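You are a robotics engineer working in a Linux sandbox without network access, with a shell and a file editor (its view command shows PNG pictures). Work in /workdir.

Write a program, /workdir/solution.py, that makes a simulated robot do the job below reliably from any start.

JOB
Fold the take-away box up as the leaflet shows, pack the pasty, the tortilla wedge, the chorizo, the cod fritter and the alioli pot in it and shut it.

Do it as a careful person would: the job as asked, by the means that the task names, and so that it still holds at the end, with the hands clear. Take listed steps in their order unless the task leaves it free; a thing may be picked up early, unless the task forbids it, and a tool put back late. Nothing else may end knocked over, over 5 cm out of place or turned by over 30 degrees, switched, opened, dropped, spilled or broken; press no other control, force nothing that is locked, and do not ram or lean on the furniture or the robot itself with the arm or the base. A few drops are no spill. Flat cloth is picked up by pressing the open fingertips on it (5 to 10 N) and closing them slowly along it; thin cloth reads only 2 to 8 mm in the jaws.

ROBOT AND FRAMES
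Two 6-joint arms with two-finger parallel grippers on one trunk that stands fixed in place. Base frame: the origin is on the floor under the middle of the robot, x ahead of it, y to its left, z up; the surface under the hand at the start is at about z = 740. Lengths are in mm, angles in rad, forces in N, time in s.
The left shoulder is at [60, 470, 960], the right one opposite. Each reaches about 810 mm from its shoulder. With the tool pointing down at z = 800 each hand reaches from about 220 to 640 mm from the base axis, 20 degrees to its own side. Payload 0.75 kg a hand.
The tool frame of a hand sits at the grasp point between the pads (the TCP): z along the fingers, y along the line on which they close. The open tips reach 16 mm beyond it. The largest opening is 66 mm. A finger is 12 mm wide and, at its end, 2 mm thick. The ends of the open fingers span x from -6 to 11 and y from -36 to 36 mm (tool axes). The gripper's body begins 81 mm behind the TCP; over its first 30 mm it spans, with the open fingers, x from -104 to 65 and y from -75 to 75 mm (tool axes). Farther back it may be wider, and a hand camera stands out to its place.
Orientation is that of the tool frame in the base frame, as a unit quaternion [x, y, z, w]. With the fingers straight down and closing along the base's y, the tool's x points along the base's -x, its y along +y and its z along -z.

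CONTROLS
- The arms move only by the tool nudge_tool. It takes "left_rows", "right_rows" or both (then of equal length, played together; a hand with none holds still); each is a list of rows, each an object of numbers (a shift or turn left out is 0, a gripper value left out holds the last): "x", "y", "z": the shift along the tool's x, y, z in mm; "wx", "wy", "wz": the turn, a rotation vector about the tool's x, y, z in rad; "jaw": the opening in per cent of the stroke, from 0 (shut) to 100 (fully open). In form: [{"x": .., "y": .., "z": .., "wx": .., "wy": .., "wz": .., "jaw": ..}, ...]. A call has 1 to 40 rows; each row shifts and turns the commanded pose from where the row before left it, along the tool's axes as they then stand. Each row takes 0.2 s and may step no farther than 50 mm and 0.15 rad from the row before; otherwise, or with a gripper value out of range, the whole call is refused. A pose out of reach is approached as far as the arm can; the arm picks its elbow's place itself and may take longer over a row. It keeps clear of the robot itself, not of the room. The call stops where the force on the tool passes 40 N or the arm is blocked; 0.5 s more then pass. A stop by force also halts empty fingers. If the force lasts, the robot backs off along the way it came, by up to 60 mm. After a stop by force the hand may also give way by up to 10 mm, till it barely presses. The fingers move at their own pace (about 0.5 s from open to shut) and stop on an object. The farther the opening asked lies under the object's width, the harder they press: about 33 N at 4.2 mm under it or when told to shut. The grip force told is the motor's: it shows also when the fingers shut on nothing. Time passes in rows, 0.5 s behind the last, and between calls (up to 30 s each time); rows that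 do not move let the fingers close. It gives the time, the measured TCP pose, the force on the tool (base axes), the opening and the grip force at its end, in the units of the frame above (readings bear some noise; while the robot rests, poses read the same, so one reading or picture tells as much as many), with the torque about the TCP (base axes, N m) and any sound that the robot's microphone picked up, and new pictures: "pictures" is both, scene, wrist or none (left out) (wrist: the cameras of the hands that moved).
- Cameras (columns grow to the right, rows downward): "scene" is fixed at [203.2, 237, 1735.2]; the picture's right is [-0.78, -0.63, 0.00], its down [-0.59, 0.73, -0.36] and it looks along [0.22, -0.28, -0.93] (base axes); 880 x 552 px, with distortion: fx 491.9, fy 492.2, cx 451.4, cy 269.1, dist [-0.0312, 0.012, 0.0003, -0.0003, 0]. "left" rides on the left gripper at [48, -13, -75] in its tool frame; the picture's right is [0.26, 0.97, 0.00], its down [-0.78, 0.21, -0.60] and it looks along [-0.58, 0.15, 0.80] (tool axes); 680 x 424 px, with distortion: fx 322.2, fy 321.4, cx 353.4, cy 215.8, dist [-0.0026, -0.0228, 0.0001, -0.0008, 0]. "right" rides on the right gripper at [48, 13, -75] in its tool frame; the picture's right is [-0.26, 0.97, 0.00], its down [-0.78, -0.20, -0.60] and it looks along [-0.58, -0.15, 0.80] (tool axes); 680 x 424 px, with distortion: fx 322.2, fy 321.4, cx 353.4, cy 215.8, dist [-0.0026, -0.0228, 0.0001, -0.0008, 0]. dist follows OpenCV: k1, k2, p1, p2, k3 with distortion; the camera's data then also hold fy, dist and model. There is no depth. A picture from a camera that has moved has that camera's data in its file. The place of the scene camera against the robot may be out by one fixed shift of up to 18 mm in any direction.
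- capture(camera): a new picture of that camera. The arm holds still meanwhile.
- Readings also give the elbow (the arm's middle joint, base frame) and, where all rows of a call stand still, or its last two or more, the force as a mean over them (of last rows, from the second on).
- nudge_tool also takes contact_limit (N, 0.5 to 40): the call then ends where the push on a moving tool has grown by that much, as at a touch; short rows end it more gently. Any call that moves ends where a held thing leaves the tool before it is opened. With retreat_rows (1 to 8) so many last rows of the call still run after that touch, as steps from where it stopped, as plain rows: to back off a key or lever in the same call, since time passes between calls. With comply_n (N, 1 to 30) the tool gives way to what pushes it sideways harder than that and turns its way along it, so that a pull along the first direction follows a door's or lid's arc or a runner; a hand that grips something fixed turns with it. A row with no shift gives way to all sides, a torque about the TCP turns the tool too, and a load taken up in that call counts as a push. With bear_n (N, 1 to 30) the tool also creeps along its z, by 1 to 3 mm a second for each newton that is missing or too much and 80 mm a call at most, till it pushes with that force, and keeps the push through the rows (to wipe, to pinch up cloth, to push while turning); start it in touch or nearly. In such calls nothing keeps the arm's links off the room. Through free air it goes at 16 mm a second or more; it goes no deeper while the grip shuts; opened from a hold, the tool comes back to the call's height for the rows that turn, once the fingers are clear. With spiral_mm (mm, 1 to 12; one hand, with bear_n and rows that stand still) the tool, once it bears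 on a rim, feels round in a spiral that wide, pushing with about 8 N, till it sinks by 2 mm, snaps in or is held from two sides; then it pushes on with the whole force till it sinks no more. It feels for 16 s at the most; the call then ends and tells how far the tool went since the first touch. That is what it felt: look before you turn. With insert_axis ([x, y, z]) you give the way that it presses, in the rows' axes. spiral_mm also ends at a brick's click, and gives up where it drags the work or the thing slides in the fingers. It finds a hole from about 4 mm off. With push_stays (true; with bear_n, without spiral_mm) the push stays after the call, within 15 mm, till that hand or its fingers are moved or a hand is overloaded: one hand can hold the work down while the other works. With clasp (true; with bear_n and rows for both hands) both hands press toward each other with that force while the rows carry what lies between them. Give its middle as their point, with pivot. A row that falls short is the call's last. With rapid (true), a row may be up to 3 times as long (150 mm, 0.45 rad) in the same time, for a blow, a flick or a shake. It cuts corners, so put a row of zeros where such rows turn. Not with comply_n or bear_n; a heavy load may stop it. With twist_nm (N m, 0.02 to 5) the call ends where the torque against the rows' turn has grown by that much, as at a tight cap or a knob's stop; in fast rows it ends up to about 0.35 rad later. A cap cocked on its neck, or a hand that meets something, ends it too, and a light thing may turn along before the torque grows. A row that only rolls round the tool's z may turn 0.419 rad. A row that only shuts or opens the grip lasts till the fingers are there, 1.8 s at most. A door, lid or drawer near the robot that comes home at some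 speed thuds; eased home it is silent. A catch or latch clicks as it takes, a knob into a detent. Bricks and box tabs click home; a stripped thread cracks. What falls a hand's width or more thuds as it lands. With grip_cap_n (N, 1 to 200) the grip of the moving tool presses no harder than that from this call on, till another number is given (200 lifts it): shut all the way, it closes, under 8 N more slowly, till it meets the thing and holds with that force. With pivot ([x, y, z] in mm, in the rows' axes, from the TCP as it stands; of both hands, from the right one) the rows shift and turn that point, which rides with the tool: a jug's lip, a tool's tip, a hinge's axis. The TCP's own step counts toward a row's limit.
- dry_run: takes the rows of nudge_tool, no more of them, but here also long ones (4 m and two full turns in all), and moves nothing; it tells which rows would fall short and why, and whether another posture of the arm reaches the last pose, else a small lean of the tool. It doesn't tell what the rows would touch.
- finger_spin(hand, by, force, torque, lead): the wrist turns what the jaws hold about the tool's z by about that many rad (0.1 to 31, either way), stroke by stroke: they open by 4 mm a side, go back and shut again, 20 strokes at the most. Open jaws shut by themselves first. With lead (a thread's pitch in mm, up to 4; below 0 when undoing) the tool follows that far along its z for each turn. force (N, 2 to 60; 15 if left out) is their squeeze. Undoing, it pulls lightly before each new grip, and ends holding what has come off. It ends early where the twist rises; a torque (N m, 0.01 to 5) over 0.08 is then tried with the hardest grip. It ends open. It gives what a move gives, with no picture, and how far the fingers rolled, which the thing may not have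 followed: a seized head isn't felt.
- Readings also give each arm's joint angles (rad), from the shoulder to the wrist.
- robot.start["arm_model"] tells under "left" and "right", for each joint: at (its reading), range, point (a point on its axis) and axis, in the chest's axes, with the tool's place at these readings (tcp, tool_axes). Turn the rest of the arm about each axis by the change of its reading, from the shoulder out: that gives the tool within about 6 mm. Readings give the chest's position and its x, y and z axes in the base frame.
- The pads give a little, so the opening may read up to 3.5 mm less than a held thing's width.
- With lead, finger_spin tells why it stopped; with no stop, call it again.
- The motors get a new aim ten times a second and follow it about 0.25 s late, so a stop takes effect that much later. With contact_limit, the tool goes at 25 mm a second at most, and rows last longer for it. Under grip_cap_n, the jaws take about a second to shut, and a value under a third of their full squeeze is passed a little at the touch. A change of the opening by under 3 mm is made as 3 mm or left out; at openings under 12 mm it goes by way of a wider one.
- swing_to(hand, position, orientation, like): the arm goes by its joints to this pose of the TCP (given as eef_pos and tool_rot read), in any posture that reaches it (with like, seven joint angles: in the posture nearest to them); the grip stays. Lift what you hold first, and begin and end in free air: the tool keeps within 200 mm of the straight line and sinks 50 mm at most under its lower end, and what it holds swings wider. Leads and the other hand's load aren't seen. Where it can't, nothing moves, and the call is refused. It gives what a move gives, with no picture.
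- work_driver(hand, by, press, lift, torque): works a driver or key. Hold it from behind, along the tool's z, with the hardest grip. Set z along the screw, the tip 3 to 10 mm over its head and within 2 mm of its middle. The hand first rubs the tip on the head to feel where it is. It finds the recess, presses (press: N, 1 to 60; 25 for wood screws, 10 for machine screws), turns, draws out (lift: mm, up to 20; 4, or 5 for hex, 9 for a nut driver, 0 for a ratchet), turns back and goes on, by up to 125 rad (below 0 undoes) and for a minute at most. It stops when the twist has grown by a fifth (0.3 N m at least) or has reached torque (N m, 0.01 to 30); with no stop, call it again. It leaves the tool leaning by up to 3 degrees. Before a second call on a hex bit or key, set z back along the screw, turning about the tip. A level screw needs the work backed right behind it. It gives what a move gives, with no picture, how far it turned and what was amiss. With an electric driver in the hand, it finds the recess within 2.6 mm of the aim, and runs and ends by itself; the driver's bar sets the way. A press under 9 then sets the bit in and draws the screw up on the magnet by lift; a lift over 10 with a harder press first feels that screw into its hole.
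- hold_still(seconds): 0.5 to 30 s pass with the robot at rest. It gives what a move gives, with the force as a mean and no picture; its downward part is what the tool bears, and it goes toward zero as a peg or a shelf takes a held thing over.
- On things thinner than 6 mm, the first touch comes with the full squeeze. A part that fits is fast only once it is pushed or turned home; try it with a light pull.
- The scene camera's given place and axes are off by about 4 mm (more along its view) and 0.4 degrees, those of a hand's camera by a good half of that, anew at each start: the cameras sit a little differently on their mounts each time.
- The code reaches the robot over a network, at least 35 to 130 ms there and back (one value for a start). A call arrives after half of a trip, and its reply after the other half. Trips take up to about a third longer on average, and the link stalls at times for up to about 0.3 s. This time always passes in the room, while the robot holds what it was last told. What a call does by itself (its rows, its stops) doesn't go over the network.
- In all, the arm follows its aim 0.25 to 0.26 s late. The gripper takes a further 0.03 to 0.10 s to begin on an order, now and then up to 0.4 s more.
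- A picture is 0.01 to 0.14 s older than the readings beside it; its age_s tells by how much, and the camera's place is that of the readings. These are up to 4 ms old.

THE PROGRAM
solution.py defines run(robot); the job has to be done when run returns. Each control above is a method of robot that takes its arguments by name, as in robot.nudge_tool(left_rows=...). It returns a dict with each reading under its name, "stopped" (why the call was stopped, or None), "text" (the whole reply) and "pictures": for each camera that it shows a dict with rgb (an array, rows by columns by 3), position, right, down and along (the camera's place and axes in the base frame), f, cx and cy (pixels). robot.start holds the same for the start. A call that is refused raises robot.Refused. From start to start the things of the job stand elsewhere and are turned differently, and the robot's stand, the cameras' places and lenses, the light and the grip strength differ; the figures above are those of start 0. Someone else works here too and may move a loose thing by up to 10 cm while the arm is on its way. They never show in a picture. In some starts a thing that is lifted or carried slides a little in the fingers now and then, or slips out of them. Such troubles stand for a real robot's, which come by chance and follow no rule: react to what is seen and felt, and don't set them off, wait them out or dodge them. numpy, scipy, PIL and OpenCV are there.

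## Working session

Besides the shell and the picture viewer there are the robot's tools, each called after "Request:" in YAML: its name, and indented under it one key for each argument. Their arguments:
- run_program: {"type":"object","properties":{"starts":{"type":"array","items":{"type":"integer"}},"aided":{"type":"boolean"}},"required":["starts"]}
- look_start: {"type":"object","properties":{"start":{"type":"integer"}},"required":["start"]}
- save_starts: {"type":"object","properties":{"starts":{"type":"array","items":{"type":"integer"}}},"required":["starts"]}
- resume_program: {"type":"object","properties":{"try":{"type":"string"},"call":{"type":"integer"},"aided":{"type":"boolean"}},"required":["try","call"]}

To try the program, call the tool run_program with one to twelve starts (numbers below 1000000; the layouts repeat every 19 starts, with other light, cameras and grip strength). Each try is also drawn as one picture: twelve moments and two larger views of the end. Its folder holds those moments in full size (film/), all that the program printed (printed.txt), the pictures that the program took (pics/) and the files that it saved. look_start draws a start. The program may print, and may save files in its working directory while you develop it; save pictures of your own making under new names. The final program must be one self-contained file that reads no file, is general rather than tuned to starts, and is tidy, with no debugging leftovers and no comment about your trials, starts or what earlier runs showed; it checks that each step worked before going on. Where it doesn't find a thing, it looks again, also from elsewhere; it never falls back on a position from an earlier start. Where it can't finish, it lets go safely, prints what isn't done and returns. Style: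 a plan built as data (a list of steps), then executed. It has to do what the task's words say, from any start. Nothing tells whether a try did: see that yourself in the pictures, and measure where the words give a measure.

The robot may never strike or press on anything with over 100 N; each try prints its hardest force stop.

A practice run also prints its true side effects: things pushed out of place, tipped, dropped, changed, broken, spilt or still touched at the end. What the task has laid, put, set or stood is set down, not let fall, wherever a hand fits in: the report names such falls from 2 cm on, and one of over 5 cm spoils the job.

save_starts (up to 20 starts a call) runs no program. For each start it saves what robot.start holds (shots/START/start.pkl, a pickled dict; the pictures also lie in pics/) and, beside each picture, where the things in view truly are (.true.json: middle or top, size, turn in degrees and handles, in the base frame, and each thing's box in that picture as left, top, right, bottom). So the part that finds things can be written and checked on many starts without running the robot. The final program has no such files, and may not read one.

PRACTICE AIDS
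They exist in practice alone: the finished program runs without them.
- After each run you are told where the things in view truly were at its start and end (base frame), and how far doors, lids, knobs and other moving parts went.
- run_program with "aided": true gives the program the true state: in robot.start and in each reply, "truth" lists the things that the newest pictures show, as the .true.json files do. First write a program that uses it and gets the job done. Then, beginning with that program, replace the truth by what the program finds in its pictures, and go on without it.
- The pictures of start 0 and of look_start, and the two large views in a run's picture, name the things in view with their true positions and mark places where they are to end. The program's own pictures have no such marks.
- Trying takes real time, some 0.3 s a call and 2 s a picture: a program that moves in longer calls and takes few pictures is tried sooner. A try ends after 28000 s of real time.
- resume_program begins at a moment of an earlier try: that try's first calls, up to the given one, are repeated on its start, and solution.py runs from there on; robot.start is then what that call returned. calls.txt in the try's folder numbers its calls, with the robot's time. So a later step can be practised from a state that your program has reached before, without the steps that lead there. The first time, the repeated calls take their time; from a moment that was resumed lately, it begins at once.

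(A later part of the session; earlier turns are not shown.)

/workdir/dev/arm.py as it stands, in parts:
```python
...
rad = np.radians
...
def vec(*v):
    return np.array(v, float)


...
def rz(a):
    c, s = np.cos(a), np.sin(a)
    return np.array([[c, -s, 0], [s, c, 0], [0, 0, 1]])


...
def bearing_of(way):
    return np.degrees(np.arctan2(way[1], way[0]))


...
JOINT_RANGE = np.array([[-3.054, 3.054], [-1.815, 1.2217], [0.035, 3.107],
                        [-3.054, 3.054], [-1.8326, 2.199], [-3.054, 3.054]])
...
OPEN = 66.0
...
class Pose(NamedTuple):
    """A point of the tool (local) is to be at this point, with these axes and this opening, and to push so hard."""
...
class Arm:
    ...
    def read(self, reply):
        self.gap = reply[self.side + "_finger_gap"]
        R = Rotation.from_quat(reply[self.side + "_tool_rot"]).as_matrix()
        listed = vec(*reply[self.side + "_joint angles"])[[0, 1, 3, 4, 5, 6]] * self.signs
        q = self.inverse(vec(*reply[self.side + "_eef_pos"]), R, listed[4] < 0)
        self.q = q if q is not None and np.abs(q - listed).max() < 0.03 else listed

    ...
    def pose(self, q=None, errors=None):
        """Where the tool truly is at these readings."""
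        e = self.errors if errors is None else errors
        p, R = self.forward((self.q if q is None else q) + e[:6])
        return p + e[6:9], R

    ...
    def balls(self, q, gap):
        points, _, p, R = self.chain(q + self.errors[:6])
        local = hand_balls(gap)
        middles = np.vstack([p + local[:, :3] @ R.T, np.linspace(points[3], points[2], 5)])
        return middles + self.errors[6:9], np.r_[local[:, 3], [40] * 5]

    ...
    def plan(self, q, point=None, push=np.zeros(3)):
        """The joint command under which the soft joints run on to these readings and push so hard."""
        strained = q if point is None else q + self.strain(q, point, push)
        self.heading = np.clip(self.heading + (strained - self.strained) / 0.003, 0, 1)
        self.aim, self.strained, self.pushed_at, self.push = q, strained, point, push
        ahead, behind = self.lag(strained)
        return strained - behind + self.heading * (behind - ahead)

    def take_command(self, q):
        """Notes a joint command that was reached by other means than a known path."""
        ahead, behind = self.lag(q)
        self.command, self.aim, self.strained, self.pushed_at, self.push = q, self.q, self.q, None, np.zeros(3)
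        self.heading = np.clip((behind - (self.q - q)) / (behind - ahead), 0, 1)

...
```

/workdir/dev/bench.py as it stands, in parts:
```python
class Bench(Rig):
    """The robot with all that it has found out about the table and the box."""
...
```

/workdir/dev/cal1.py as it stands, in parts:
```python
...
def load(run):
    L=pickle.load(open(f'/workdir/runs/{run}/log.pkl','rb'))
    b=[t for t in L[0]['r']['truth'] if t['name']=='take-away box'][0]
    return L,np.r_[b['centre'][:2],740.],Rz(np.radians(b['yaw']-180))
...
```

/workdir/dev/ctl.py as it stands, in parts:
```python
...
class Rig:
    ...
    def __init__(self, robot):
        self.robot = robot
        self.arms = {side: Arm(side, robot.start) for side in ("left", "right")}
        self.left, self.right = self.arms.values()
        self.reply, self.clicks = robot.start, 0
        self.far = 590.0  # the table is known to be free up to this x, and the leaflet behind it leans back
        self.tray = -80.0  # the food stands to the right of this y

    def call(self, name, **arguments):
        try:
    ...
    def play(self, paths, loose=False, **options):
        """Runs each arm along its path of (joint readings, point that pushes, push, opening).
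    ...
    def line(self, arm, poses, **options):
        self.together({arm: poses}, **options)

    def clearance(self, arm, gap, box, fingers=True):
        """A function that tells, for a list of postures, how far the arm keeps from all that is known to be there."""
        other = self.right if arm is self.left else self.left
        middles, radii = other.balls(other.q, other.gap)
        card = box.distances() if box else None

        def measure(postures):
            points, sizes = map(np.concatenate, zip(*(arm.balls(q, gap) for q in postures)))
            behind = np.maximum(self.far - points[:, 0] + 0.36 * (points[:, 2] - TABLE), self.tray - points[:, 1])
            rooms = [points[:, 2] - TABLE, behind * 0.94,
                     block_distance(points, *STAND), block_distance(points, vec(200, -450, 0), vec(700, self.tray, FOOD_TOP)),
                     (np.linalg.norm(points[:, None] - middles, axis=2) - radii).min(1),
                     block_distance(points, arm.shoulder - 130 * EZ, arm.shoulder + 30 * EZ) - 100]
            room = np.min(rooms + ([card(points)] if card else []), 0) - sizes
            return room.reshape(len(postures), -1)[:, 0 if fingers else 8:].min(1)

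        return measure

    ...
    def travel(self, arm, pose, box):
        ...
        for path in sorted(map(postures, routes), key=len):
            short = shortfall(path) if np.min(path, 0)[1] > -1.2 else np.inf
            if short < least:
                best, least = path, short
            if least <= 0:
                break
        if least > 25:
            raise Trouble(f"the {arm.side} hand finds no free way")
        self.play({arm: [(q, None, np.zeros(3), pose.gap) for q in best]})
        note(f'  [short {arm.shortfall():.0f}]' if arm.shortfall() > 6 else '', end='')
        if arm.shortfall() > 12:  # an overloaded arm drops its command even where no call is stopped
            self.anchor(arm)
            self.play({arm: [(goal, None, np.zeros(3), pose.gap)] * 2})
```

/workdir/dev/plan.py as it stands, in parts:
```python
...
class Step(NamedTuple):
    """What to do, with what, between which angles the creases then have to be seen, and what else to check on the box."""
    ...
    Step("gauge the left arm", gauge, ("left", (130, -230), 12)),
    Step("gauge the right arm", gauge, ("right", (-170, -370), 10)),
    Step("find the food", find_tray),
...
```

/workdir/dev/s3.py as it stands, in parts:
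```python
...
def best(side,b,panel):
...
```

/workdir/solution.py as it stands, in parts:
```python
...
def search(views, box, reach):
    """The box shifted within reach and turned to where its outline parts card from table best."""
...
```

```bash
cd /workdir && grep -n "STAND\|FOOD_TOP" solution.py | cut -c1-200; sed -n '/^def find_blank/,/^def find_tray/p' solution.py | head -90; sed -n '/^def park/,/^def /p' solution.py; sed -n '/    def balls/,/    def /p' solution.py; python3 - <<'E'
import glob,pickle,json,numpy as np
rows=[]
for d in glob.glob('shots/*'):
    s=pickle.load(open(d+'/start.pkl','rb')); rows.append((int(d[6:]),*s['right_eef_pos'],*s['left_eef_pos']))
a=np.array(rows); np.set_printoptions(suppress=True,precision=0,linewidth=200)
print(len(a)); print(np.percentile(a[:,1:],[0,5,25,50,75,95,100],axis=0))
b=a[np.argsort(a[:,2])][:16]; print(np.c_[b[:,0]%19,b])
E
```

```text
271:STAND = vec(-400, -900, 0), vec(170, 900, 833)
272:FOOD_TOP = TABLE + 37
368:                     block_distance(points, *STAND), block_distance(points, vec(200, -450, 0), vec(700, self.tray, FOOD_TOP)),
1794:    bench.line(arm, [style.overlooking(spots, 0, FOOD_TOP - TRAY_FLOOR + 7, min(food.width + 13, OPEN))], step=10)
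def find_blank(bench):
    """Finds the flat blank in the scene picture, with the arms drawn aside if they hide too much of it."""
    for arm in bench.arms.values():
        bench.anchor(arm)
    for arm in (None, bench.left, bench.right):
        if arm:
            park(bench, arm)
        view = bench.overview()
        box = fit_box([view], search([view], Box(vec(470, 250, TABLE), np.eye(3)), 220), {})
        borne, belied = agreement(fit_camera(view, box, 12, 0.007)[0], box)
        if borne > 110 and belied < 0.1 * borne:
            bench.box, bench.edge = box, table_edge(view)
            bench.far = max(bench.far, box.p[0] + 175)
            return
    raise Trouble("the blank is not to be seen")


def park(bench, arm):
    bench.travel(arm, Pose(vec(380, np.sign(arm.shoulder[1]) * 420, 960), hand(90), gap=OPEN), bench.box)


def gauge(bench, side, stretch, count):
    """Learns how the arm truly stands against its readings, from pictures of the flat blank in many postures."""
    arm, first = bench.arms[side], side == "left"
    if not first:
        bench.look()
    blank = bench.box
    poses = [pose for y, x in zip(np.linspace(*stretch, 4), (-50, 50, -50, 50))
             for distance, bearing, slope in [(270, 0, 90)] + [(210, b, s) for b in range(0, 360, 45) for s in (70, 48)]
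             for pose in bench.viewpoints(arm, blank.place((x, y, 0)), distance, bearing, slope, room=60)]
    postures = np.array([arm.posture(pose) for pose in poses]) * (2, 1, 1, 1, 2, 0.7)
    chosen = [int(np.argmax([pose.point[2] for pose in poses]))]
    while len(chosen) < count:
        apart = np.linalg.norm(postures[:, None] - postures[chosen], axis=2).min(1)
        chosen.append(int(np.argmax(apart - 0.4 * np.linalg.norm(postures - postures.mean(0), axis=1))))
    sights, misfit = [], np.inf
    for index in chosen[:1] + sorted(chosen[1:], key=lambda k: postures[k, 5]):
        bench.travel(arm, poses[index], bench.box)
        view, edges = fit_camera(bench.views(arm)[0], bench.box, 12, 0.04)
        borne, belied = agreement(view, bench.box)
        if borne > 40 and belied < 0.1 * borne:
            sights.append((arm.q, view, edges))
            arm.errors, bench.box, misfit = fit_arm(arm, sights, blank, 1 if first else 0.01)
    if len(sights) < 0.7 * count or misfit > 3:
        bench.box = blank
        bench.look()
        raise Trouble("the pictures don't agree")
    if first:
        park(bench, arm)
        bench.scene = fit_camera(bench.overview(), bench.box, 12, 0.007)[0].place
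        bench.edge += bench.box.p[0] - blank.p[0]


# ---------------------------------------------------------------- folding the base

def steps(*marks, by=5.0):
    """Values that run from each mark to the next in even steps, without the first."""
    return np.concatenate([np.linspace(a, b, int(abs(b - a) / by) + 2)[1:] for a, b in zip(marks, marks[1:])])


def sweep(make, keys, per):
    """Poses made from values that run evenly from each key to the next."""
    poses = []
    for a, b in zip(keys, keys[1:]):
        count = int(np.abs(np.subtract(b, a) / per).max()) + 1
        poses += [make(*values) for values in np.linspace(a, b, count + 1)[1:]]
    return poses


class Crease:
    """The plane across a crease, for one hand: out runs toward the free edge of the unfolded panel."""

    def __init__(self, box, panel, inner, shift=(0, 0, 0)):
        parent, point, out, _ = PANELS[panel]
        self.origin = box.place(point + shift, parent)
        R = box.frame(parent)[1]
        self.out, self.up, self.inner = R @ out, R[:, 2], inner

    def way(self, angle):
        return np.cos(rad(angle)) * self.out + np.sin(rad(angle)) * self.up

    def on(self, angle, r, lift=0.0):
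        """A point of the panel, r from the crease and lift above its middle plane."""
        return self.origin + r * self.way(angle) + lift * self.way(angle + 90)

    def tool(self, angle):
        """Jaws across the crease, the fingers pointing at it along the panel as folded by this angle."""
        return axes(-self.way(angle), self.inner * self.way(angle + 90))


def park(bench, arm):
    bench.travel(arm, Pose(vec(380, np.sign(arm.shoulder[1]) * 420, 960), hand(90), gap=OPEN), bench.box)


def gauge(bench, side, stretch, count):
    def balls(self, q, gap):
        points, _, p, R = self.chain(q + self.errors[:6])
        local = hand_balls(gap)
        middles = np.vstack([p + local[:, :3] @ R.T, np.linspace(points[3], points[2], 5)])
        return middles + self.errors[6:9], np.r_[local[:, 3], [40] * 5]

    def solve(self, p, R):
123
[[ 267. -759.  946.  267.    2.  965.]
 [ 295. -420.  971.  275.   32.  972.]
 [ 334. -307.  999.  287.   59. 1001.]
 [ 363. -236. 1025.  335.   86. 1028.]
 [ 394. -178. 1056.  345.  111. 1050.]
 [ 463. -112. 1071.  351.  157. 1068.]
 [ 478.  -69. 1076.  473.  309. 1077.]]
[[  13.  545.  423. -759. 1001.  360.  212.  995.]
 [   1.  514.  293. -747. 1035.  337.  103. 1003.]
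 [   3.  307.  296. -746. 1060.  336.  108.  981.]
 [   2.  306.  295. -746. 1056.  340.   94.  997.]
 [   3.  516.  295. -745. 1015.  338.  100.  993.]
 [   9.  104.  315. -726. 1006.  337.  102.  986.]
 [   7.  406.  418. -424.  996.  347.   57.  993.]
 [   0.  209.  454. -382.  974.  347.   61. 1004.]
 [   7.  216.  395. -382. 1068.  351.   29. 1026.]
 [   6.  519.  466. -381. 1027.  277.   82. 1049.]
 [  11.  201.  446. -379. 1021.  350.   35. 1019.]
 [  16.  529.  420. -377. 1076.  343.   82. 1023.]
 [  17.  416.  464. -376.  975.  345.   72. 1002.]
 [  16.   16.  436. -373.  983.  349.   51. 1034.]
 [   0.    0.  478. -366. 1000.  285.   47. 1052.]
 [   0.  228.  431. -358. 1000.  351.   30. 1009.]]
```

```bash
cd /workdir && python3 - <<'E'
import glob,json,collections
seen=collections.defaultdict(dict)
for f in glob.glob('shots/*/pics/*.true.json'):
    s=int(f.split('/')[1]); j=json.load(open(f)); T=j if isinstance(j,list) else j.get('things',j)
    for t in (T if isinstance(T,list) else T.values()):
        n=t['name']
        if not n.startswith('take-away') : seen[n][s%19]=(t.get('middle') or t.get('top'),t.get('size'))
for n,v in seen.items():
    k=13 if 13 in v else next(iter(v)); print(n,len(v),k,v[k])
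print({k:v[0] for k,v in sorted(seen['burger press plunger'].items())})
print({k:v[0][:2] for k,v in sorted(seen['black order tray'].items())})
E
```

```text
pasty 19 13 (None, [72.0, 39.0, 20.0])
tortilla wedge 19 13 (None, [79.0, 40.0, 26.0])
chorizo 19 13 (None, [80.0, 27.0, 24.0])
cod fritter 19 13 (None, [56.0, 41.0, 28.0])
alioli pot 19 13 (None, [49.0, 49.0, 31.0])
black order tray 19 13 (None, [130.0, 320.0, 12.0])
burger press plunger 7 13 (None, None)
fork drawer 4 13 (None, None)
mince ball 5 13 (None, [64.0, 64.0, 48.0])
side plate 1 13 (None, [190.0, 181.0, 28.0])
{1: None, 3: None, 6: None, 9: None, 10: None, 13: None, 17: None}Traceback (most recent call last):
  File "<stdin>", line 11, in <module>
TypeError: 'NoneType' object is not subscriptable
```

View /workdir/runs/134_start545/pics/074_scene.png

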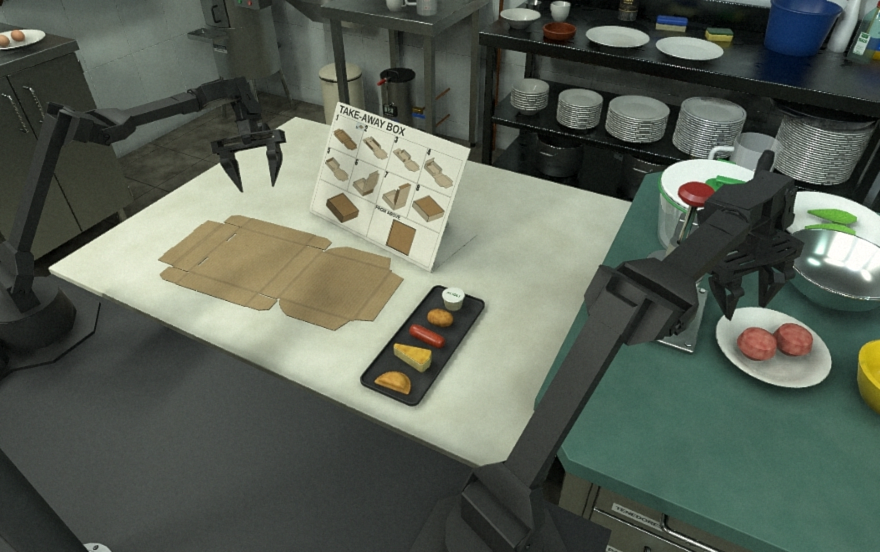

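Request:
save_starts:
  starts: [602,603,604,605,606,607,608,609,610,611,612,613,614,615,616,617,618,619,620,621]

```text
shots/602: start.pkl, pics/000_scene.true.json, pics/000_right.true.json, pics/000_left.true.json
shots/603: start.pkl, pics/000_scene.true.json, pics/000_right.true.json, pics/000_left.true.json
shots/604: start.pkl, pics/000_scene.true.json, pics/000_right.true.json, pics/000_left.true.json
shots/605: start.pkl, pics/000_scene.true.json, pics/000_right.true.json, pics/000_left.true.json
shots/606: start.pkl, pics/000_scene.true.json, pics/000_right.true.json, pics/000_left.true.json
shots/607: start.pkl, pics/000_scene.true.json, pics/000_right.true.json, pics/000_left.true.json
shots/608: start.pkl, pics/000_scene.true.json, pics/000_right.true.json, pics/000_left.true.json
shots/609: start.pkl, pics/000_scene.true.json, pics/000_right.true.json, pics/000_left.true.json
shots/610: start.pkl, pics/000_scene.true.json, pics/000_right.true.json, pics/000_left.true.json
shots/611: start.pkl, pics/000_scene.true.json, pics/000_right.true.json, pics/000_left.true.json
shots/612: start.pkl, pics/000_scene.true.json, pics/000_right.true.json, pics/000_left.true.json
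shots/613: start.pkl, pics/000_scene.true.json, pics/000_right.true.json, pics/000_left.true.json
shots/614: start.pkl, pics/000_scene.true.json, pics/000_right.true.json, pics/000_left.true.json
shots/615: start.pkl, pics/000_scene.true.json, pics/000_right.true.json, pics/000_left.true.json
shots/616: start.pkl, pics/000_scene.true.json, pics/000_right.true.json, pics/000_left.true.json
shots/617: start.pkl, pics/000_scene.true.json, pics/000_right.true.json, pics/000_left.true.json
shots/618: start.pkl, pics/000_scene.true.json, pics/000_right.true.json, pics/000_left.true.json
shots/619: start.pkl, pics/000_scene.true.json, pics/000_right.true.json, pics/000_left.true.json
shots/620: start.pkl, pics/000_scene.true.json, pics/000_right.true.json, pics/000_left.true.json
shots/621: start.pkl, pics/000_scene.true.json, pics/000_right.true.json, pics/000_left.true.json
```

Request:
save_starts:
  starts: [622,623,624,625,626,627,628,629,630,631,632,633,634,635,636,637,638,639,640,641]

```text
shots/622: start.pkl, pics/000_scene.true.json, pics/000_right.true.json, pics/000_left.true.json
shots/623: start.pkl, pics/000_scene.true.json, pics/000_right.true.json, pics/000_left.true.json
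shots/624: start.pkl, pics/000_scene.true.json, pics/000_right.true.json, pics/000_left.true.json
shots/625: start.pkl, pics/000_scene.true.json, pics/000_right.true.json, pics/000_left.true.json
shots/626: start.pkl, pics/000_scene.true.json, pics/000_right.true.json, pics/000_left.true.json
shots/627: start.pkl, pics/000_scene.true.json, pics/000_right.true.json, pics/000_left.true.json
shots/628: start.pkl, pics/000_scene.true.json, pics/000_right.true.json, pics/000_left.true.json
shots/629: start.pkl, pics/000_scene.true.json, pics/000_right.true.json, pics/000_left.true.json
shots/630: start.pkl, pics/000_scene.true.json, pics/000_right.true.json, pics/000_left.true.json
shots/631: start.pkl, pics/000_scene.true.json, pics/000_right.true.json, pics/000_left.true.json
shots/632: start.pkl, pics/000_scene.true.json, pics/000_right.true.json, pics/000_left.true.json
shots/633: start.pkl, pics/000_scene.true.json, pics/000_right.true.json, pics/000_left.true.json
shots/634: start.pkl, pics/000_scene.true.json, pics/000_right.true.json, pics/000_left.true.json
shots/635: start.pkl, pics/000_scene.true.json, pics/000_right.true.json, pics/000_left.true.json
shots/636: start.pkl, pics/000_scene.true.json, pics/000_right.true.json, pics/000_left.true.json
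shots/637: start.pkl, pics/000_scene.true.json, pics/000_right.true.json, pics/000_left.true.json
shots/638: start.pkl, pics/000_scene.true.json, pics/000_right.true.json, pics/000_left.true.json
shots/639: start.pkl, pics/000_scene.true.json, pics/000_right.true.json, pics/000_left.true.json
shots/640: start.pkl, pics/000_scene.true.json, pics/000_right.true.json, pics/000_left.true.json
shots/641: start.pkl, pics/000_scene.true.json, pics/000_right.true.json, pics/000_left.true.json
```

Request:
save_starts:
  starts: [642,643,644,645,646,647,648,649,650,651,652,653,654,655,656,657,658,659,660,661]

```text
shots/642: start.pkl, pics/000_scene.true.json, pics/000_right.true.json, pics/000_left.true.json
shots/643: start.pkl, pics/000_scene.true.json, pics/000_right.true.json, pics/000_left.true.json
shots/644: start.pkl, pics/000_scene.true.json, pics/000_right.true.json, pics/000_left.true.json
shots/645: start.pkl, pics/000_scene.true.json, pics/000_right.true.json, pics/000_left.true.json
shots/646: start.pkl, pics/000_scene.true.json, pics/000_right.true.json, pics/000_left.true.json
shots/647: start.pkl, pics/000_scene.true.json, pics/000_right.true.json, pics/000_left.true.json
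shots/648: start.pkl, pics/000_scene.true.json, pics/000_right.true.json, pics/000_left.true.json
shots/649: start.pkl, pics/000_scene.true.json, pics/000_right.true.json, pics/000_left.true.json
shots/650: start.pkl, pics/000_scene.true.json, pics/000_right.true.json, pics/000_left.true.json
shots/651: start.pkl, pics/000_scene.true.json, pics/000_right.true.json, pics/000_left.true.json
shots/652: start.pkl, pics/000_scene.true.json, pics/000_right.true.json, pics/000_left.true.json
shots/653: start.pkl, pics/000_scene.true.json, pics/000_right.true.json, pics/000_left.true.json
shots/654: start.pkl, pics/000_scene.true.json, pics/000_right.true.json, pics/000_left.true.json
shots/655: start.pkl, pics/000_scene.true.json, pics/000_right.true.json, pics/000_left.true.json
shots/656: start.pkl, pics/000_scene.true.json, pics/000_right.true.json, pics/000_left.true.json
shots/657: start.pkl, pics/000_scene.true.json, pics/000_right.true.json, pics/000_left.true.json
shots/658: start.pkl, pics/000_scene.true.json, pics/000_right.true.json, pics/000_left.true.json
shots/659: start.pkl, pics/000_scene.true.json, pics/000_right.true.json, pics/000_left.true.json
shots/660: start.pkl, pics/000_scene.true.json, pics/000_right.true.json, pics/000_left.true.json
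shots/661: start.pkl, pics/000_scene.true.json, pics/000_right.true.json, pics/000_left.true.json
```

Request:
save_starts:
  starts: [678,697,716,735,754,773,792,811,679,698,717,736,755,774,793,812,670,689,708,727]

```text
shots/678: start.pkl, pics/000_scene.true.json, pics/000_right.true.json, pics/000_left.true.json
shots/697: start.pkl, pics/000_scene.true.json, pics/000_right.true.json, pics/000_left.true.json
shots/716: start.pkl, pics/000_scene.true.json, pics/000_right.true.json, pics/000_left.true.json
shots/735: start.pkl, pics/000_scene.true.json, pics/000_right.true.json, pics/000_left.true.json
shots/754: start.pkl, pics/000_scene.true.json, pics/000_right.true.json, pics/000_left.true.json
shots/773: start.pkl, pics/000_scene.true.json, pics/000_right.true.json, pics/000_left.true.json
shots/792: start.pkl, pics/000_scene.true.json, pics/000_right.true.json, pics/000_left.true.json
shots/811: start.pkl, pics/000_scene.true.json, pics/000_right.true.json, pics/000_left.true.json
shots/679: start.pkl, pics/000_scene.true.json, pics/000_right.true.json, pics/000_left.true.json
shots/698: start.pkl, pics/000_scene.true.json, pics/000_right.true.json, pics/000_left.true.json
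shots/717: start.pkl, pics/000_scene.true.json, pics/000_right.true.json, pics/000_left.true.json
shots/736: start.pkl, pics/000_scene.true.json, pics/000_right.true.json, pics/000_left.true.json
shots/755: start.pkl, pics/000_scene.true.json, pics/000_right.true.json, pics/000_left.true.json
shots/774: start.pkl, pics/000_scene.true.json, pics/000_right.true.json, pics/000_left.true.json
shots/793: start.pkl, pics/000_scene.true.json, pics/000_right.true.json, pics/000_left.true.json
shots/812: start.pkl, pics/000_scene.true.json, pics/000_right.true.json, pics/000_left.true.json
shots/670: start.pkl, pics/000_scene.true.json, pics/000_right.true.json, pics/000_left.true.json
shots/689: start.pkl, pics/000_scene.true.json, pics/000_right.true.json, pics/000_left.true.json
shots/708: start.pkl, pics/000_scene.true.json, pics/000_right.true.json, pics/000_left.true.json
shots/727: start.pkl, pics/000_scene.true.json, pics/000_right.true.json, pics/000_left.true.json
```

```bash
cd /workdir; python3 - <<'E'
import glob,pickle,json,numpy as np
rows=[]
for d in glob.glob('shots/*'):
    s=pickle.load(open(d+'/start.pkl','rb')); rows.append((int(d[6:]),*s['right_eef_pos'],*s['left_eef_pos'],*np.array(s['right_joint angles'])[[0,6]]*57.3,*s['pictures']['scene']['position']))
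a=np.array(rows); np.set_printoptions(suppress=True,precision=0,linewidth=200)
print(len(a)); print(np.percentile(a[:,1:7],[0,2,50,98,100],axis=0))
b=a[np.argsort(a[:,2])][:18]; print(np.c_[b[:,0]%19,b])
b=a[np.argsort(-a[:,5])][:5]; print(np.c_[b[:,0]%19,b])
E
cat b.sh; grep -n "UNTIL\|RESUME" dev/dbg.py | cut -c1-200; sed -n '/^def carry/,/^def pack/p' solution.py
```

```text
203
[[ 267. -759.  946.  264.    2.  965.]
 [ 279. -745.  968.  268.   25.  967.]
 [ 363. -232. 1023.  336.   88. 1020.]
 [ 468.  -73. 1073.  395.  237. 1074.]
 [ 478.  -65. 1076.  473.  309. 1077.]]
[[  13.  545.  423. -759. 1001.  360.  212.  995.  -38.  -38. -265. -573. 1630.]
 [   1.  514.  293. -747. 1035.  337.  103. 1003.  -50.  -50.  254.  132. 1942.]
 [   3.  307.  296. -746. 1060.  336.  108.  981.  -49.  -49.  254. -487. 1922.]
 [   2.  306.  295. -746. 1056.  340.   94.  997.  -49.  -49.   43.   28. 1932.]
 [   3.  516.  295. -745. 1015.  338.  100.  993.  -49.  -49.  164.  148. 1913.]
 [   9.  655.  315. -727. 1010.  266.  113. 1067.  -45.  -45.  146.   -7. 1934.]
 [   9.  104.  315. -726. 1006.  337.  102.  986.  -45.  -45.  169.   62. 1932.]
 [   9.  617.  315. -726.  992.  340.   95. 1042.  -45.  -45.  111. -730. 1718.]
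 [  13.  754.  344. -694. 1017.  357.  217. 1062.  -38.  -38.   -3.   28. 2281.]
 [  13.  773.  344. -694. 1013.  363.  205.  993.  -38.  -38. -307. -587. 1491.]
 [   7.  406.  418. -424.  996.  347.   57.  993.    7.    7.  154.  206. 1760.]
 [   7.  653.  386. -404. 1010.  350.   29.  985.   12.   11.  -53.   94. 2068.]
 [  16.  643.  417. -389. 1066.  346.   68. 1015.   13.   13.  211.  769. 1349.]
 [   0.  209.  454. -382.  974.  347.   61. 1004.   13.   12.   -6.  149. 2061.]
 [   7.  216.  395. -382. 1068.  351.   29. 1026.   15.   14.   52.  354. 2052.]
 [   6.  519.  466. -381. 1027.  277.   82. 1049.   12.   12.  181. -177. 1742.]
 [  11.  201.  446. -379. 1021.  350.   35. 1019.   13.   13.  249.   98. 1765.]
 [  16.  529.  420. -377. 1076.  343.   82. 1023.   14.   14.  145.  230. 1735.]]
[[  13.  108.  398. -123.  969.  473.  309.  968.   46.   45.  255.  264. 1751.]
 [  13.  716.  281.  -65. 1053.  425.  282.  999.   61.   61.  166.  538. 2040.]
 [  13.  811.  274.  -93. 1065.  431.  268. 1012.   61.   60.  214.  748. 1526.]
 [  13.  640.  328. -129. 1055.  386.  248. 1021.   52.   52.  279.  340. 1746.]
 [  13.  412.  334. -112. 1051.  382.  237. 1011.   53.   52.  123.  459. 2050.]]
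#!/bin/bash
# ./b.sh [RUN STEP] ; UNTIL=step
cd /workdir/dev; cat arm.py ctl.py box.py see.py bench.py fold.py lid.py pack.py close.py plan.py dbg.py > ../solution.py
echo "RESUME=('$1','$2'); UNTIL='$UNTIL'" >> ../solution.py
if [ -n "$1" ]; then python3 -c "
import pickle; m=pickle.load(open('/workdir/runs/$1/marks.pkl','rb')); k=[n for n in m if '$2' in n][0]; print(k,'call',pickle.loads(m[k])['n'])"; fi
41:    if RESUME[0]:
43:        marks=pickle.load(open(f'/workdir/runs/{RESUME[0]}/marks.pkl','rb')); first=[s.name for s in PLAN].index([n for n in marks if RESUME[1] in n][0]); restore(bench,marks[PLAN[first].name])
52:            if UNTIL and UNTIL in step.name: break
def carry(bench, name, spots, style, low):
    """Comes down on a food, takes it with a light grip, sets it down at the second spot and rises from it."""
    arm, food, at = bench.right, FOODS[name], partial(style.pose, spots)
    high = food.hold + LIFT
    bench.line(arm, [at(0, low + 10)], step=10)
    with suppress(Trouble):
        bench.line(arm, [at(0, low)] * 2, step=4)
    p, R = arm.pose()
    if (p + R @ fingertip(0, 0) - at(0, low).point)[2] > 4:  # a fingertip stands on the rim of the tray
        bench.line(arm, [at(0, low + 12)] + [at(0, low + 12, arm.gap - 8)] * 3 + [at(0, low)] * 2, step=4)
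    bench.line(arm, [at(0, low, 0)] * 10, grip_cap_n=4)
    bench.grasps[name] += 1
    if not 0.45 * food.width < arm.gap < food.width + 6:
        raise Trouble(f"the {name} is not in the hand")
    bench.way_down = [at(0, high), at(0, low)]
    bench.line(arm, [at(0, high)], step=10)
    bench.line(arm, [at(share, high) for share in np.linspace(0, 1, 9)[1:]], step=15)
    bench.check_stayed(bench.views(bench.left, "both"))
    if arm.gap < 0.4 * food.width:
        raise Trouble(f"the {name} has left the hand")
    bench.foods[name], bench.way_down = spots[1], []
    bench.line(arm, [at(1, low + 10)], step=10, loose=True)
    bench.line(arm, [at(1, low + 1)] * 2, step=3, loose=True)
    away = [at(1, high), style.overlooking(spots, 1, high + 5)]
    bench.line(arm, [at(1, low + 1, arm.gap + 12)] * 4 + away, step=10, grip_cap_n=200)


def move_wedge(bench, spots, leans=((0, 0), (12, 12), (-12, -12)), turns=(-360, -180, 0, 180)):
    """Carries the wedge from an odd place. Tells whether the arm could."""
    style = best_style(bench, WEDGE, spots, leans, [(0, more) for more in turns])
    if style:
        bench.travel(bench.right, style.pose(spots, 0, 80, 52), bench.box)
        carry(bench, WEDGE, spots, style, FOODS[WEDGE].hold)
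    return style is not None


def topple(bench, middle, R):
    """Tips the standing wedge over on to its pale face, or first takes it to the tray, where there is room for that."""
    arm, corners = bench.right, middle + WEDGE_CORNERS @ R.T
    neck = (2 * corners[np.argsort(corners[:, 2])[-2:]].mean(0) + middle) / 3

    def room(way):
        bed = vec(*middle[:2], TRAY_FLOOR + 10) + np.linspace(15, 95, 8)[:, None] * way
        apart = [np.linalg.norm(bed - spot.point, axis=1).min() - 25 for name, spot in bench.foods.items() if name != WEDGE]
        return min(*apart, bench.box.distances(but="floor")(bed).min(), bed[:, 0].min() - bench.edge)

    way = -unit(R[:, 2] * (1, 1, 0))
    if room(way) < 15:
        held = Spot(neck - 18 * EZ, bearing_of(way) - 90)
        goal = bench.served[WEDGE].raised(held.point[2] - corners[:, 2].min())
        if move_wedge(bench, [held, goal], turns=(-360, -270, -90, 0, 90)):
            return
        way = max(way, -way, key=room)
    strokes = [[Pose(neck + along * way + up * EZ, hand(bearing_of(way) + flip, lean, bearing_of(neck - arm.shoulder)), gap=0)
                for along, up in ((-27, 50), (-27, 0), (23, 0), (23, 50))] for lean in (0, 20) for flip in (0, 180)]
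    stroke = max(strokes, key=lambda poses: min(bench.ease(arm, poses), 0.5))
    bench.travel(arm, stroke[0], bench.box)
    bench.line(arm, stroke[1:], step=5)


def right_wedge(bench):
    """Lays the wedge on a face again after a slip. On a cut side it is packed as it lies: tells whether that is done."""
    slot = slot_of(bench.box, WEDGE)
    for _ in range(4):
        found = measure_wedge(bench)
        if found is None:
            break
        middle, R = found
        spot = bench.foods[WEDGE] = Spot(vec(*middle[:2], TRAY_FLOOR), bearing_of(R[:, 0]) % 180)
        if abs(R[2, 2]) > 0.9:
            break
        if abs(R[2, 1]) > 0.7:
            if np.linalg.norm(spot.point - slot.point) < 18 or not move_wedge(bench, [spot, slot]):
                return is_packed(bench.box, spot)
        elif abs(R[2, 2]) < 0.5:
            topple(bench, middle, R)
        else:  # it leans on something, and the hand swings its lower end up on the way
            ahead = np.cross(R[:, 1], EZ)
            held = Spot(middle - 9 * EZ, bearing_of(-np.sign(ahead @ R[:, 0] * R[2, 0]) * ahead))
            move_wedge(bench, [held, bench.served[WEDGE].raised(4)], ((-20, 20), (-10, 30), (0, 33)))
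    return False


def pack(bench, name):
```

```bash
cd /workdir && python3 - <<'E'
def sub(p,a,b):
    s=open(p).read(); assert s.count(a)==1,(p,a,s.count(a)); open(p,'w').write(s.replace(a,b))
sub('dev/ctl.py','''        self.play({arm: [(q, None, np.zeros(3), pose.gap) for q in best]})
''','''        try:
            self.play({arm: [(q, None, np.zeros(3), pose.gap) for q in best]})
        except Trouble as trouble:
            if "left the tool" not in str(trouble):  # the arm has met something, and goes back the way it came
                passed = best[:np.abs(best - arm.q).sum(1).argmin()]
                self.play({arm: [(q, None, np.zeros(3), None) for q in (*passed[::-1], start)]})
            raise
''')
sub('dev/bench.py','''        if arm:
            park(bench, arm)
''','''        if arm:
            come_round(bench)
            park(bench, arm)
''')
sub('dev/bench.py','''def park(bench, arm):
''','''def come_round(bench):
    """Brings the right hand in if it is out beside the table: high and close to the shoulder, past whatever stands there."""
    arm = bench.right
    p, R = arm.pose()
    bearing = bearing_of(p - arm.shoulder)
    if bearing < 0:
        bench.line(arm, [Pose(arm.shoulder + rz(rad(angle)) @ vec(270, 0, 90), rz(rad(angle - bearing)) @ R, np.zeros(3))
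                         for angle in np.linspace(bearing, 25, 7)])


def park(bench, arm):
''')
sub('dev/plan.py','''    Step("gauge the right arm"''','''    Step("bring the right hand to the table", come_round),
    Step("gauge the right arm"''')
E
grep -n -A3 "^def bearing_of" dev/*.py | head -8; sed -n '/^class Pose/,/^class /p' dev/arm.py | head -24; sed -n '/    def pose(self/,/    def /p' dev/arm.py; cd dev; cat > w13.py <<'E'
exec(open('cal.py').read().split("if __name__")[0])
class Fake: Refused=KeyError
for s in (545,514,617,754,306):
    Fake.start=pickle.load(open(f'/workdir/shots/{s}/start.pkl','rb')); b=Bench(Fake()); a=b.right; a.take_command(a.q); got=[]
    b.play=lambda paths,**k: got.extend(paths[a]); come_round(b)
    P=np.array([a.pose(x[0])[0] for x in got]); Q=np.array([x[0] for x in got]); balls=np.vstack([a.balls(q,OPEN)[0]+a.balls(q,OPEN)[1][:,None]*(1,0,0) for q in Q[len(Q)//2:]])
    print(s,len(P),P[0].round(),P[-1].round(),'max x of hand, 2nd half',balls[:,0].max().round(),'limits',np.minimum(Q-JOINT_RANGE[:,0],JOINT_RANGE[:,1]-Q).min().round(2),'dq',np.abs(np.diff(Q,axis=0)).max().round(2),'clear',b.clearance(a,OPEN,None)(Q).min().round())
E
python3 w13.py; cd ..; UNTIL="gauge the right" ./b.sh; sed -n 44,56p dev/dbg.py | cut -c1-160
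```

```text
dev/arm.py:66:def bearing_of(way):
dev/arm.py-67-    return np.degrees(np.arctan2(way[1], way[0]))
dev/arm.py-68-
dev/arm.py-69-
class Pose(NamedTuple):
    """A point of the tool (local) is to be at this point, with these axes and this opening, and to push so hard."""
    point: np.ndarray
    axes: np.ndarray
    local: np.ndarray = fingertip(0, 0)
    gap: float = None
    push: np.ndarray = np.zeros(3)

    def raised(self, height):
        return self._replace(point=self.point + height * EZ)

    def drawn_back(self, length):
        return self._replace(point=self.point - length * self.axes[:, 2])


class Arm:
    def pose(self, q=None, errors=None):
        """Where the tool truly is at these readings."""
        e = self.errors if errors is None else errors
        p, R = self.forward((self.q if q is None else q) + e[:6])
        return p + e[6:9], R

    def lens(self, errors=None):
545 29 [ 410. -748. 1006.] [ 305. -356. 1050.] max x of hand, 2nd half 425.0 limits 0.66 dq 0.08 clear 135.0
514 23 [ 281. -733. 1038.] [ 305. -356. 1050.] max x of hand, 2nd half 417.0 limits 0.65 dq 0.07 clear 135.0
617 24 [ 304. -715. 1002.] [ 305. -356. 1050.] max x of hand, 2nd half 421.0 limits 0.65 dq 0.07 clear 136.0
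754 23 [ 330. -683. 1024.] [ 305. -356. 1050.] max x of hand, 2nd half 426.0 limits 0.65 dq 0.06 clear 136.0
306 23 [ 283. -732. 1054.] [ 305. -356. 1050.] max x of hand, 2nd half 417.0 limits 0.62 dq 0.07 clear 136.0
        marks={k:v for k,v in marks.items() if pickle.loads(v)['n']<=spy.n}
    else: bench=G['bench']=Bench(spy)
    try:
        for step in PLAN[first:]:
            marks[step.name]=snapshot(bench); note(f'== {step.name} #{spy.n} t={getattr(spy,"t",0) if "t" in spy.__dict__ else 0:.0f} real={time.time()-t0:.0f}'
            trouble=attempt(bench,step); again=sum('TROUBLE' in l for l in LOG[k:])
            if again: print(step.name,'|',*[l[8:70].strip()+';' for l in LOG[k:] if l.startswith('TROUBLE')])
            if trouble: back_off(bench,False); print('GAVE UP'); break
            if UNTIL and UNTIL in step.name: break
        else: print('ALL DONE')
    except SystemExit: pass
    except Exception: print(traceback.format_exc()[-700:])
    finally:
```

```bash
cd /workdir; echo "PLAN[:]=[s for s in PLAN if s.do is not come_round]" >> solution.py; tail -3 solution.py | cut -c1-120
```

```text
        open('log.txt','w').write(''.join(LOG)); pickle.dump(spy.log,open('log.pkl','wb')); pickle.dump(marks,open('mark
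RESUME=('',''); UNTIL='gauge the right'
PLAN[:]=[s for s in PLAN if s.do is not come_round]
```

Request:
run_program:
  starts: [545]
  aided: true

```text
start 545: the program ran to its end; ended at 291 s after 143 calls; force stops 0; side effects: none; picture: runs/140_start545/film.png
truly, at the start (base frame, mm): take-away box middle [492.0, 364.0, 741.0], turned -175.0 degrees; pasty middle [328.0, -155.0, 754.0], turned -86.0 degrees; take-away box inside top [492.0, 362.0, 743.0], turned -175.0 degrees; tortilla wedge middle [390.0, -155.0, 757.0], turned -90.0 degrees; chorizo middle [452.0, -155.0, 756.0], turned -96.0 degrees; cod fritter middle [510.0, -155.0, 758.0], turned -82.0 degrees; alioli pot middle [572.0, -155.0, 759.0], turned -90.0 degrees; mince ball middle [585.0, -739.0, 893.0], turned -90.0 degrees; side plate middle [605.0, -765.0, 874.0], turned -90.0 degrees; take-away box right back ear middle [382.0, 229.0, 741.0], turned to 0.0 degrees (shut 90.0, open 0.0); burger press plunger middle [610.0, -570.0, 1042.0], slid to -0.0 (shut 0.0, open 85.0); fork drawer middle [419.0, -753.0, 736.0], slid to 0.0 (shut 0.0, open 352.0); take-away box right lid wing middle [402.0, 106.0, 741.0], turned to 0.0 degrees (shut 90.0, open 0.0); take-away box right side middle [372.0, 354.0, 741.0], turned to 0.0 degrees (shut 90.0, open 0.0); take-away box back wall middle [502.0, 238.0, 741.0], turned to -0.0 degrees (shut 90.0, open 0.0); take-away box lid middle [512.0, 118.0, 741.0], turned to 0.0 degrees (shut 90.0, open 0.0)
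truly, at the end (base frame, mm): take-away box middle [492.0, 364.0, 741.0], turned -175.0 degrees; pasty middle [328.0, -155.0, 754.0], turned -86.0 degrees; take-away box inside top [492.0, 362.0, 743.0], turned -175.0 degrees; tortilla wedge middle [390.0, -155.0, 757.0], turned -90.0 degrees; chorizo middle [452.0, -155.0, 756.0], turned -96.0 degrees; cod fritter middle [510.0, -155.0, 758.0], turned -82.0 degrees; alioli pot middle [572.0, -155.0, 759.0], turned -90.0 degrees; take-away box lid flap middle [522.0, 3.0, 741.0], turned to 0.0 degrees (shut 90.0, open 0.0); take-away box lid middle [512.0, 118.0, 741.0], turned to 0.0 degrees (shut 90.0, open 0.0); take-away box right lid wing middle [402.0, 106.0, 741.0], turned to 0.0 degrees (shut 90.0, open 0.0); take-away box left lid wing middle [623.0, 124.0, 741.0], turned to 0.0 degrees (shut 90.0, open 0.0); black order tray middle [450.0, -155.0, 746.0], turned -90.0 degrees; take-away box back wall middle [502.0, 238.0, 741.0], turned to -0.0 degrees (shut 90.0, open 0.0); take-away box right back ear middle [382.0, 229.0, 741.0], turned to 0.0 degrees (shut 90.0, open 0.0); take-away box left back ear middle [622.0, 249.0, 741.0], turned to 0.0 degrees (shut 90.0, open 0.0); take-away box right side middle [372.0, 354.0, 741.0], turned to 0.0 degrees (shut 90.0, open 0.0)
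truly, parts that move: take-away box right back ear turns from 90 (shut) to 0 (open) degrees: 0 at the start, 0 to 0 on the way, 0 at the end; burger press plunger slides from 0 (shut) to 85 (open) mm: -0 at the start, -0 to 24.6 on the way, -0 at the end; fork drawer slides from 0 (shut) to 352 (open) mm: 0 at the start, 0 to 0 on the way, 0 at the end; take-away box right lid wing turns from 90 (shut) to 0 (open) degrees: 0 at the start, 0 to 0 on the way, 0 at the end; take-away box right side turns from 90 (shut) to 0 (open) degrees: 0 at the start, 0 to 0 on the way, 0 at the end; take-away box back wall turns from 90 (shut) to 0 (open) degrees: -0 at the start, -0 to -0 on the way, -0 at the end; take-away box lid turns from 90 (shut) to 0 (open) degrees: 0 at the start, 0 to 0 on the way, 0 at the end; take-away box wall top turns from 90 (shut) to 0 (open) degrees: -0 at the start, -0 to -0 on the way, -0 at the end
Trying to gauge the right arm: stopped in row 13 (right hand): the arm was blocked (hand on something outside); the commanded pose is now the measured one.
Trying to gauge the right arm: stopped in row 15 (right hand): the arm was blocked (hand on something outside); the commanded pose is now the measured one.
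Trying to gauge the right arm: stopped in row 15 (right hand): the arm was blocked (hand on something outside); the commanded pose is now the measured one.
Trying to gauge the right arm: stopped in row 15 (right hand): the arm was blocked (hand on something outside); the commanded pose is now the measured one.
Trying to gauge the right arm: stopped in row 15 (right hand): the arm was blocked (hand on something outside); the commanded pose is now the measured one.
gauge the right arm | stopped in row 13 (right hand): the arm was blocked (hand on s; stopped in row 15 (right hand): the arm was blocked (hand on s; stopped in row 15 (right hand): the arm was blocked (hand on s; stopped in row 15 (right hand): the arm was blocked (hand on s; stopped in row 15 (right hand): the arm was blocked (hand on s;
real 356 s
```

```bash
cd /workdir && grep -h -o "stopped in row [0-9]* ([a-z ]*): [^;]*" runs/{08,09,1}*/printed.txt runs/{08,09,1}*/log.txt 2>/dev/null | sed 's/row [0-9]*/row N/; s/[0-9.]* N/F N/' | cut -c1-110 | sort | uniq -c | sort -rn | head; grep -l "was blocked" runs/{08,09,1}*/printed.txt | tr '\n' ' '; python3 - <<'E'
def sub(p,a,b):
    s=open(p).read(); assert s.count(a)==1,(p,a,s.count(a)); open(p,'w').write(s.replace(a,b))
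sub('dev/ctl.py','''            if "left the tool" not in str(trouble):  # the arm has met something, and goes back the way it came
                passed = best[:np.abs(best - arm.q).sum(1).argmin()]
                self.play({arm: [(q, None, np.zeros(3), None) for q in (*passed[::-1], start)]})
''','''            if re.search("blocked|force", str(trouble)):  # the arm goes back the way it came, and shuns that place from now on
                self.bumps.append(arm.balls(arm.q, arm.gap))
                passed = best[:np.abs(best - arm.q).sum(1).argmin()]
                self.play({arm: [(q, None, np.zeros(3), None) for q in (*passed[::-1], start)]})
''')
sub('dev/ctl.py','''        self.tray = -80.0  # the food stands to the right of this y
''','''        self.tray = -80.0  # the food stands to the right of this y
        self.bumps = []  # the balls that an arm filled where it met something
''')
sub('dev/ctl.py','''        middles, radii = other.balls(other.q, other.gap)
''','''        middles, radii = map(np.concatenate, zip(other.balls(other.q, other.gap), *self.bumps))
''')
sub('dev/ctl.py','''                self.bumps.append(arm.balls(arm.q, arm.gap))
''','''                self.bumps.append([values[:-5] for values in arm.balls(arm.q, arm.gap)])
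''')
sub('dev/ctl.py','the balls that an arm filled where','the balls that a hand filled where')
E
sed -n '/^def hand_balls/,/^class /p' dev/arm.py | head -20; grep -n "def snapshot" -A8 dev/dbg.py | cut -c1-200; UNTIL="gauge the right" ./b.sh; echo "PLAN[:]=[s for s in PLAN if s.do is not come_round]" >> solution.py
```

```text
    259 stopped in rowF N (left hand): the held thing left the tool
     44 stopped in rowF N (right hand): the held thing left the tool
     22 stopped in rowF N (right hand): the arm was blocked (hand on something outside)
     17 stopped in rowF N (left hand): the force on the tool passed its limit at 40 N (the readings are from after the
      7 stopped in rowF N (left hand): the force on the tool passed its
      5 stopped in rowF N (right hand): the arm was blocked (hand on s
      4 stopped in rowF N (right hand): the force on the tool passed its limit at 40 N (the readings are from after th
      2 stopped in rowF N (right hand): the force on the tool passed its limit at 45 N (the readings are from after th
      2 stopped in rowF N (right hand): the force on the tool passed its limit at 43 N (the readings are from after th
      2 stopped in rowF N (right hand): the force on the tool passed i
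runs/134_start545/printed.txt runs/140_start545/printed.txt def hand_balls(gap):
    """Balls that enclose the hand, in the tool frame: middle and radius."""
    fingers = [(x, side * (gap / 2 + y), z, r) for side in (-1, 1)
               for x, y, z, r in ((4, 2, 11, 6), (4, 5, -4, 11), (2, 9, -26, 17), (0, 12, -55, 23))]
    body = [(0, y, -103, 30) for y in (-48, 0, 48)] + [(48, y, -80, 22) for y in (-15, 15)]
    return np.array(fingers + body + [(-45, 0, -108, 30), (-78, 0, -108, 28), (0, 0, -150, 40)], float)


class Pose(NamedTuple):
33:def snapshot(bench):
34-    return pickle.dumps(dict(n=G['spy'].n,arms={k:a.__dict__ for k,a in bench.arms.items()},box=bench.box and (bench.box.p,bench.box.R,bench.box.folds),rest=[tuple(p) for p in bench.way_down],foods
35-def restore(bench,blob):
36-    d=pickle.loads(blob); G['spy'].n=d['n']; bench.__dict__.update(d['other'])
37-    for k,a in d['arms'].items(): bench.arms[k].__dict__.update(a)
38-    bench.box=d['box'] and Box(*d['box']); bench.way_down=[Pose(*p) for p in d['rest']] if isinstance(d['rest'],list) else []; bench.foods={k:Spot(*v) for k,v in d['foods'].items()}
39-def run(robot):
40-    spy=G['spy']=Spy(robot); first=0; marks={}; t0=time.time(); done=[]
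41-    if RESUME[0]:
```

```bash
cd /workdir && grep -H "force on the tool" runs/{08,09,1}*/printed.txt | cut -c6-75 | sed 's/printed.txt//; s/stopped.*//' | sort | uniq -c | head -20; python3 - <<'E'
p='dev/ctl.py'; s=open(p).read()
a='arm.balls(arm.q, arm.gap)])\n'; assert s.count(a)==1
open(p,'w').write(s.replace(a,'arm.balls(arm.q, arm.gap)])  # without the forearm\n'))
E
UNTIL="gauge the right" ./b.sh; echo "PLAN[:]=[s for s in PLAN if s.do is not come_round]" >> solution.py
```

```text
      1 083_start15/:take hold of the flap | 
      1 084_start10/:shut the box | the back stands at 36 degrees; 
      1 084_start6/:take hold of the flap | 
      1 085_start13/:fold up the near side | 
      1 085_start38/:take hold of the flap | 
      1 087_start42/:shut the box | 
      1 097_start107/:Trying to roll the front wall over the ears: 
      1 097_start107/:roll the front wall over the ears | the front
      1 098_start107/:Trying to roll the front wall over the ears: 
      1 098_start107/:roll the front wall over the ears | the front
      1 114_start403/:Trying to take hold of the flap: 
      1 126_start320/:<run_path>.Trouble: 
```

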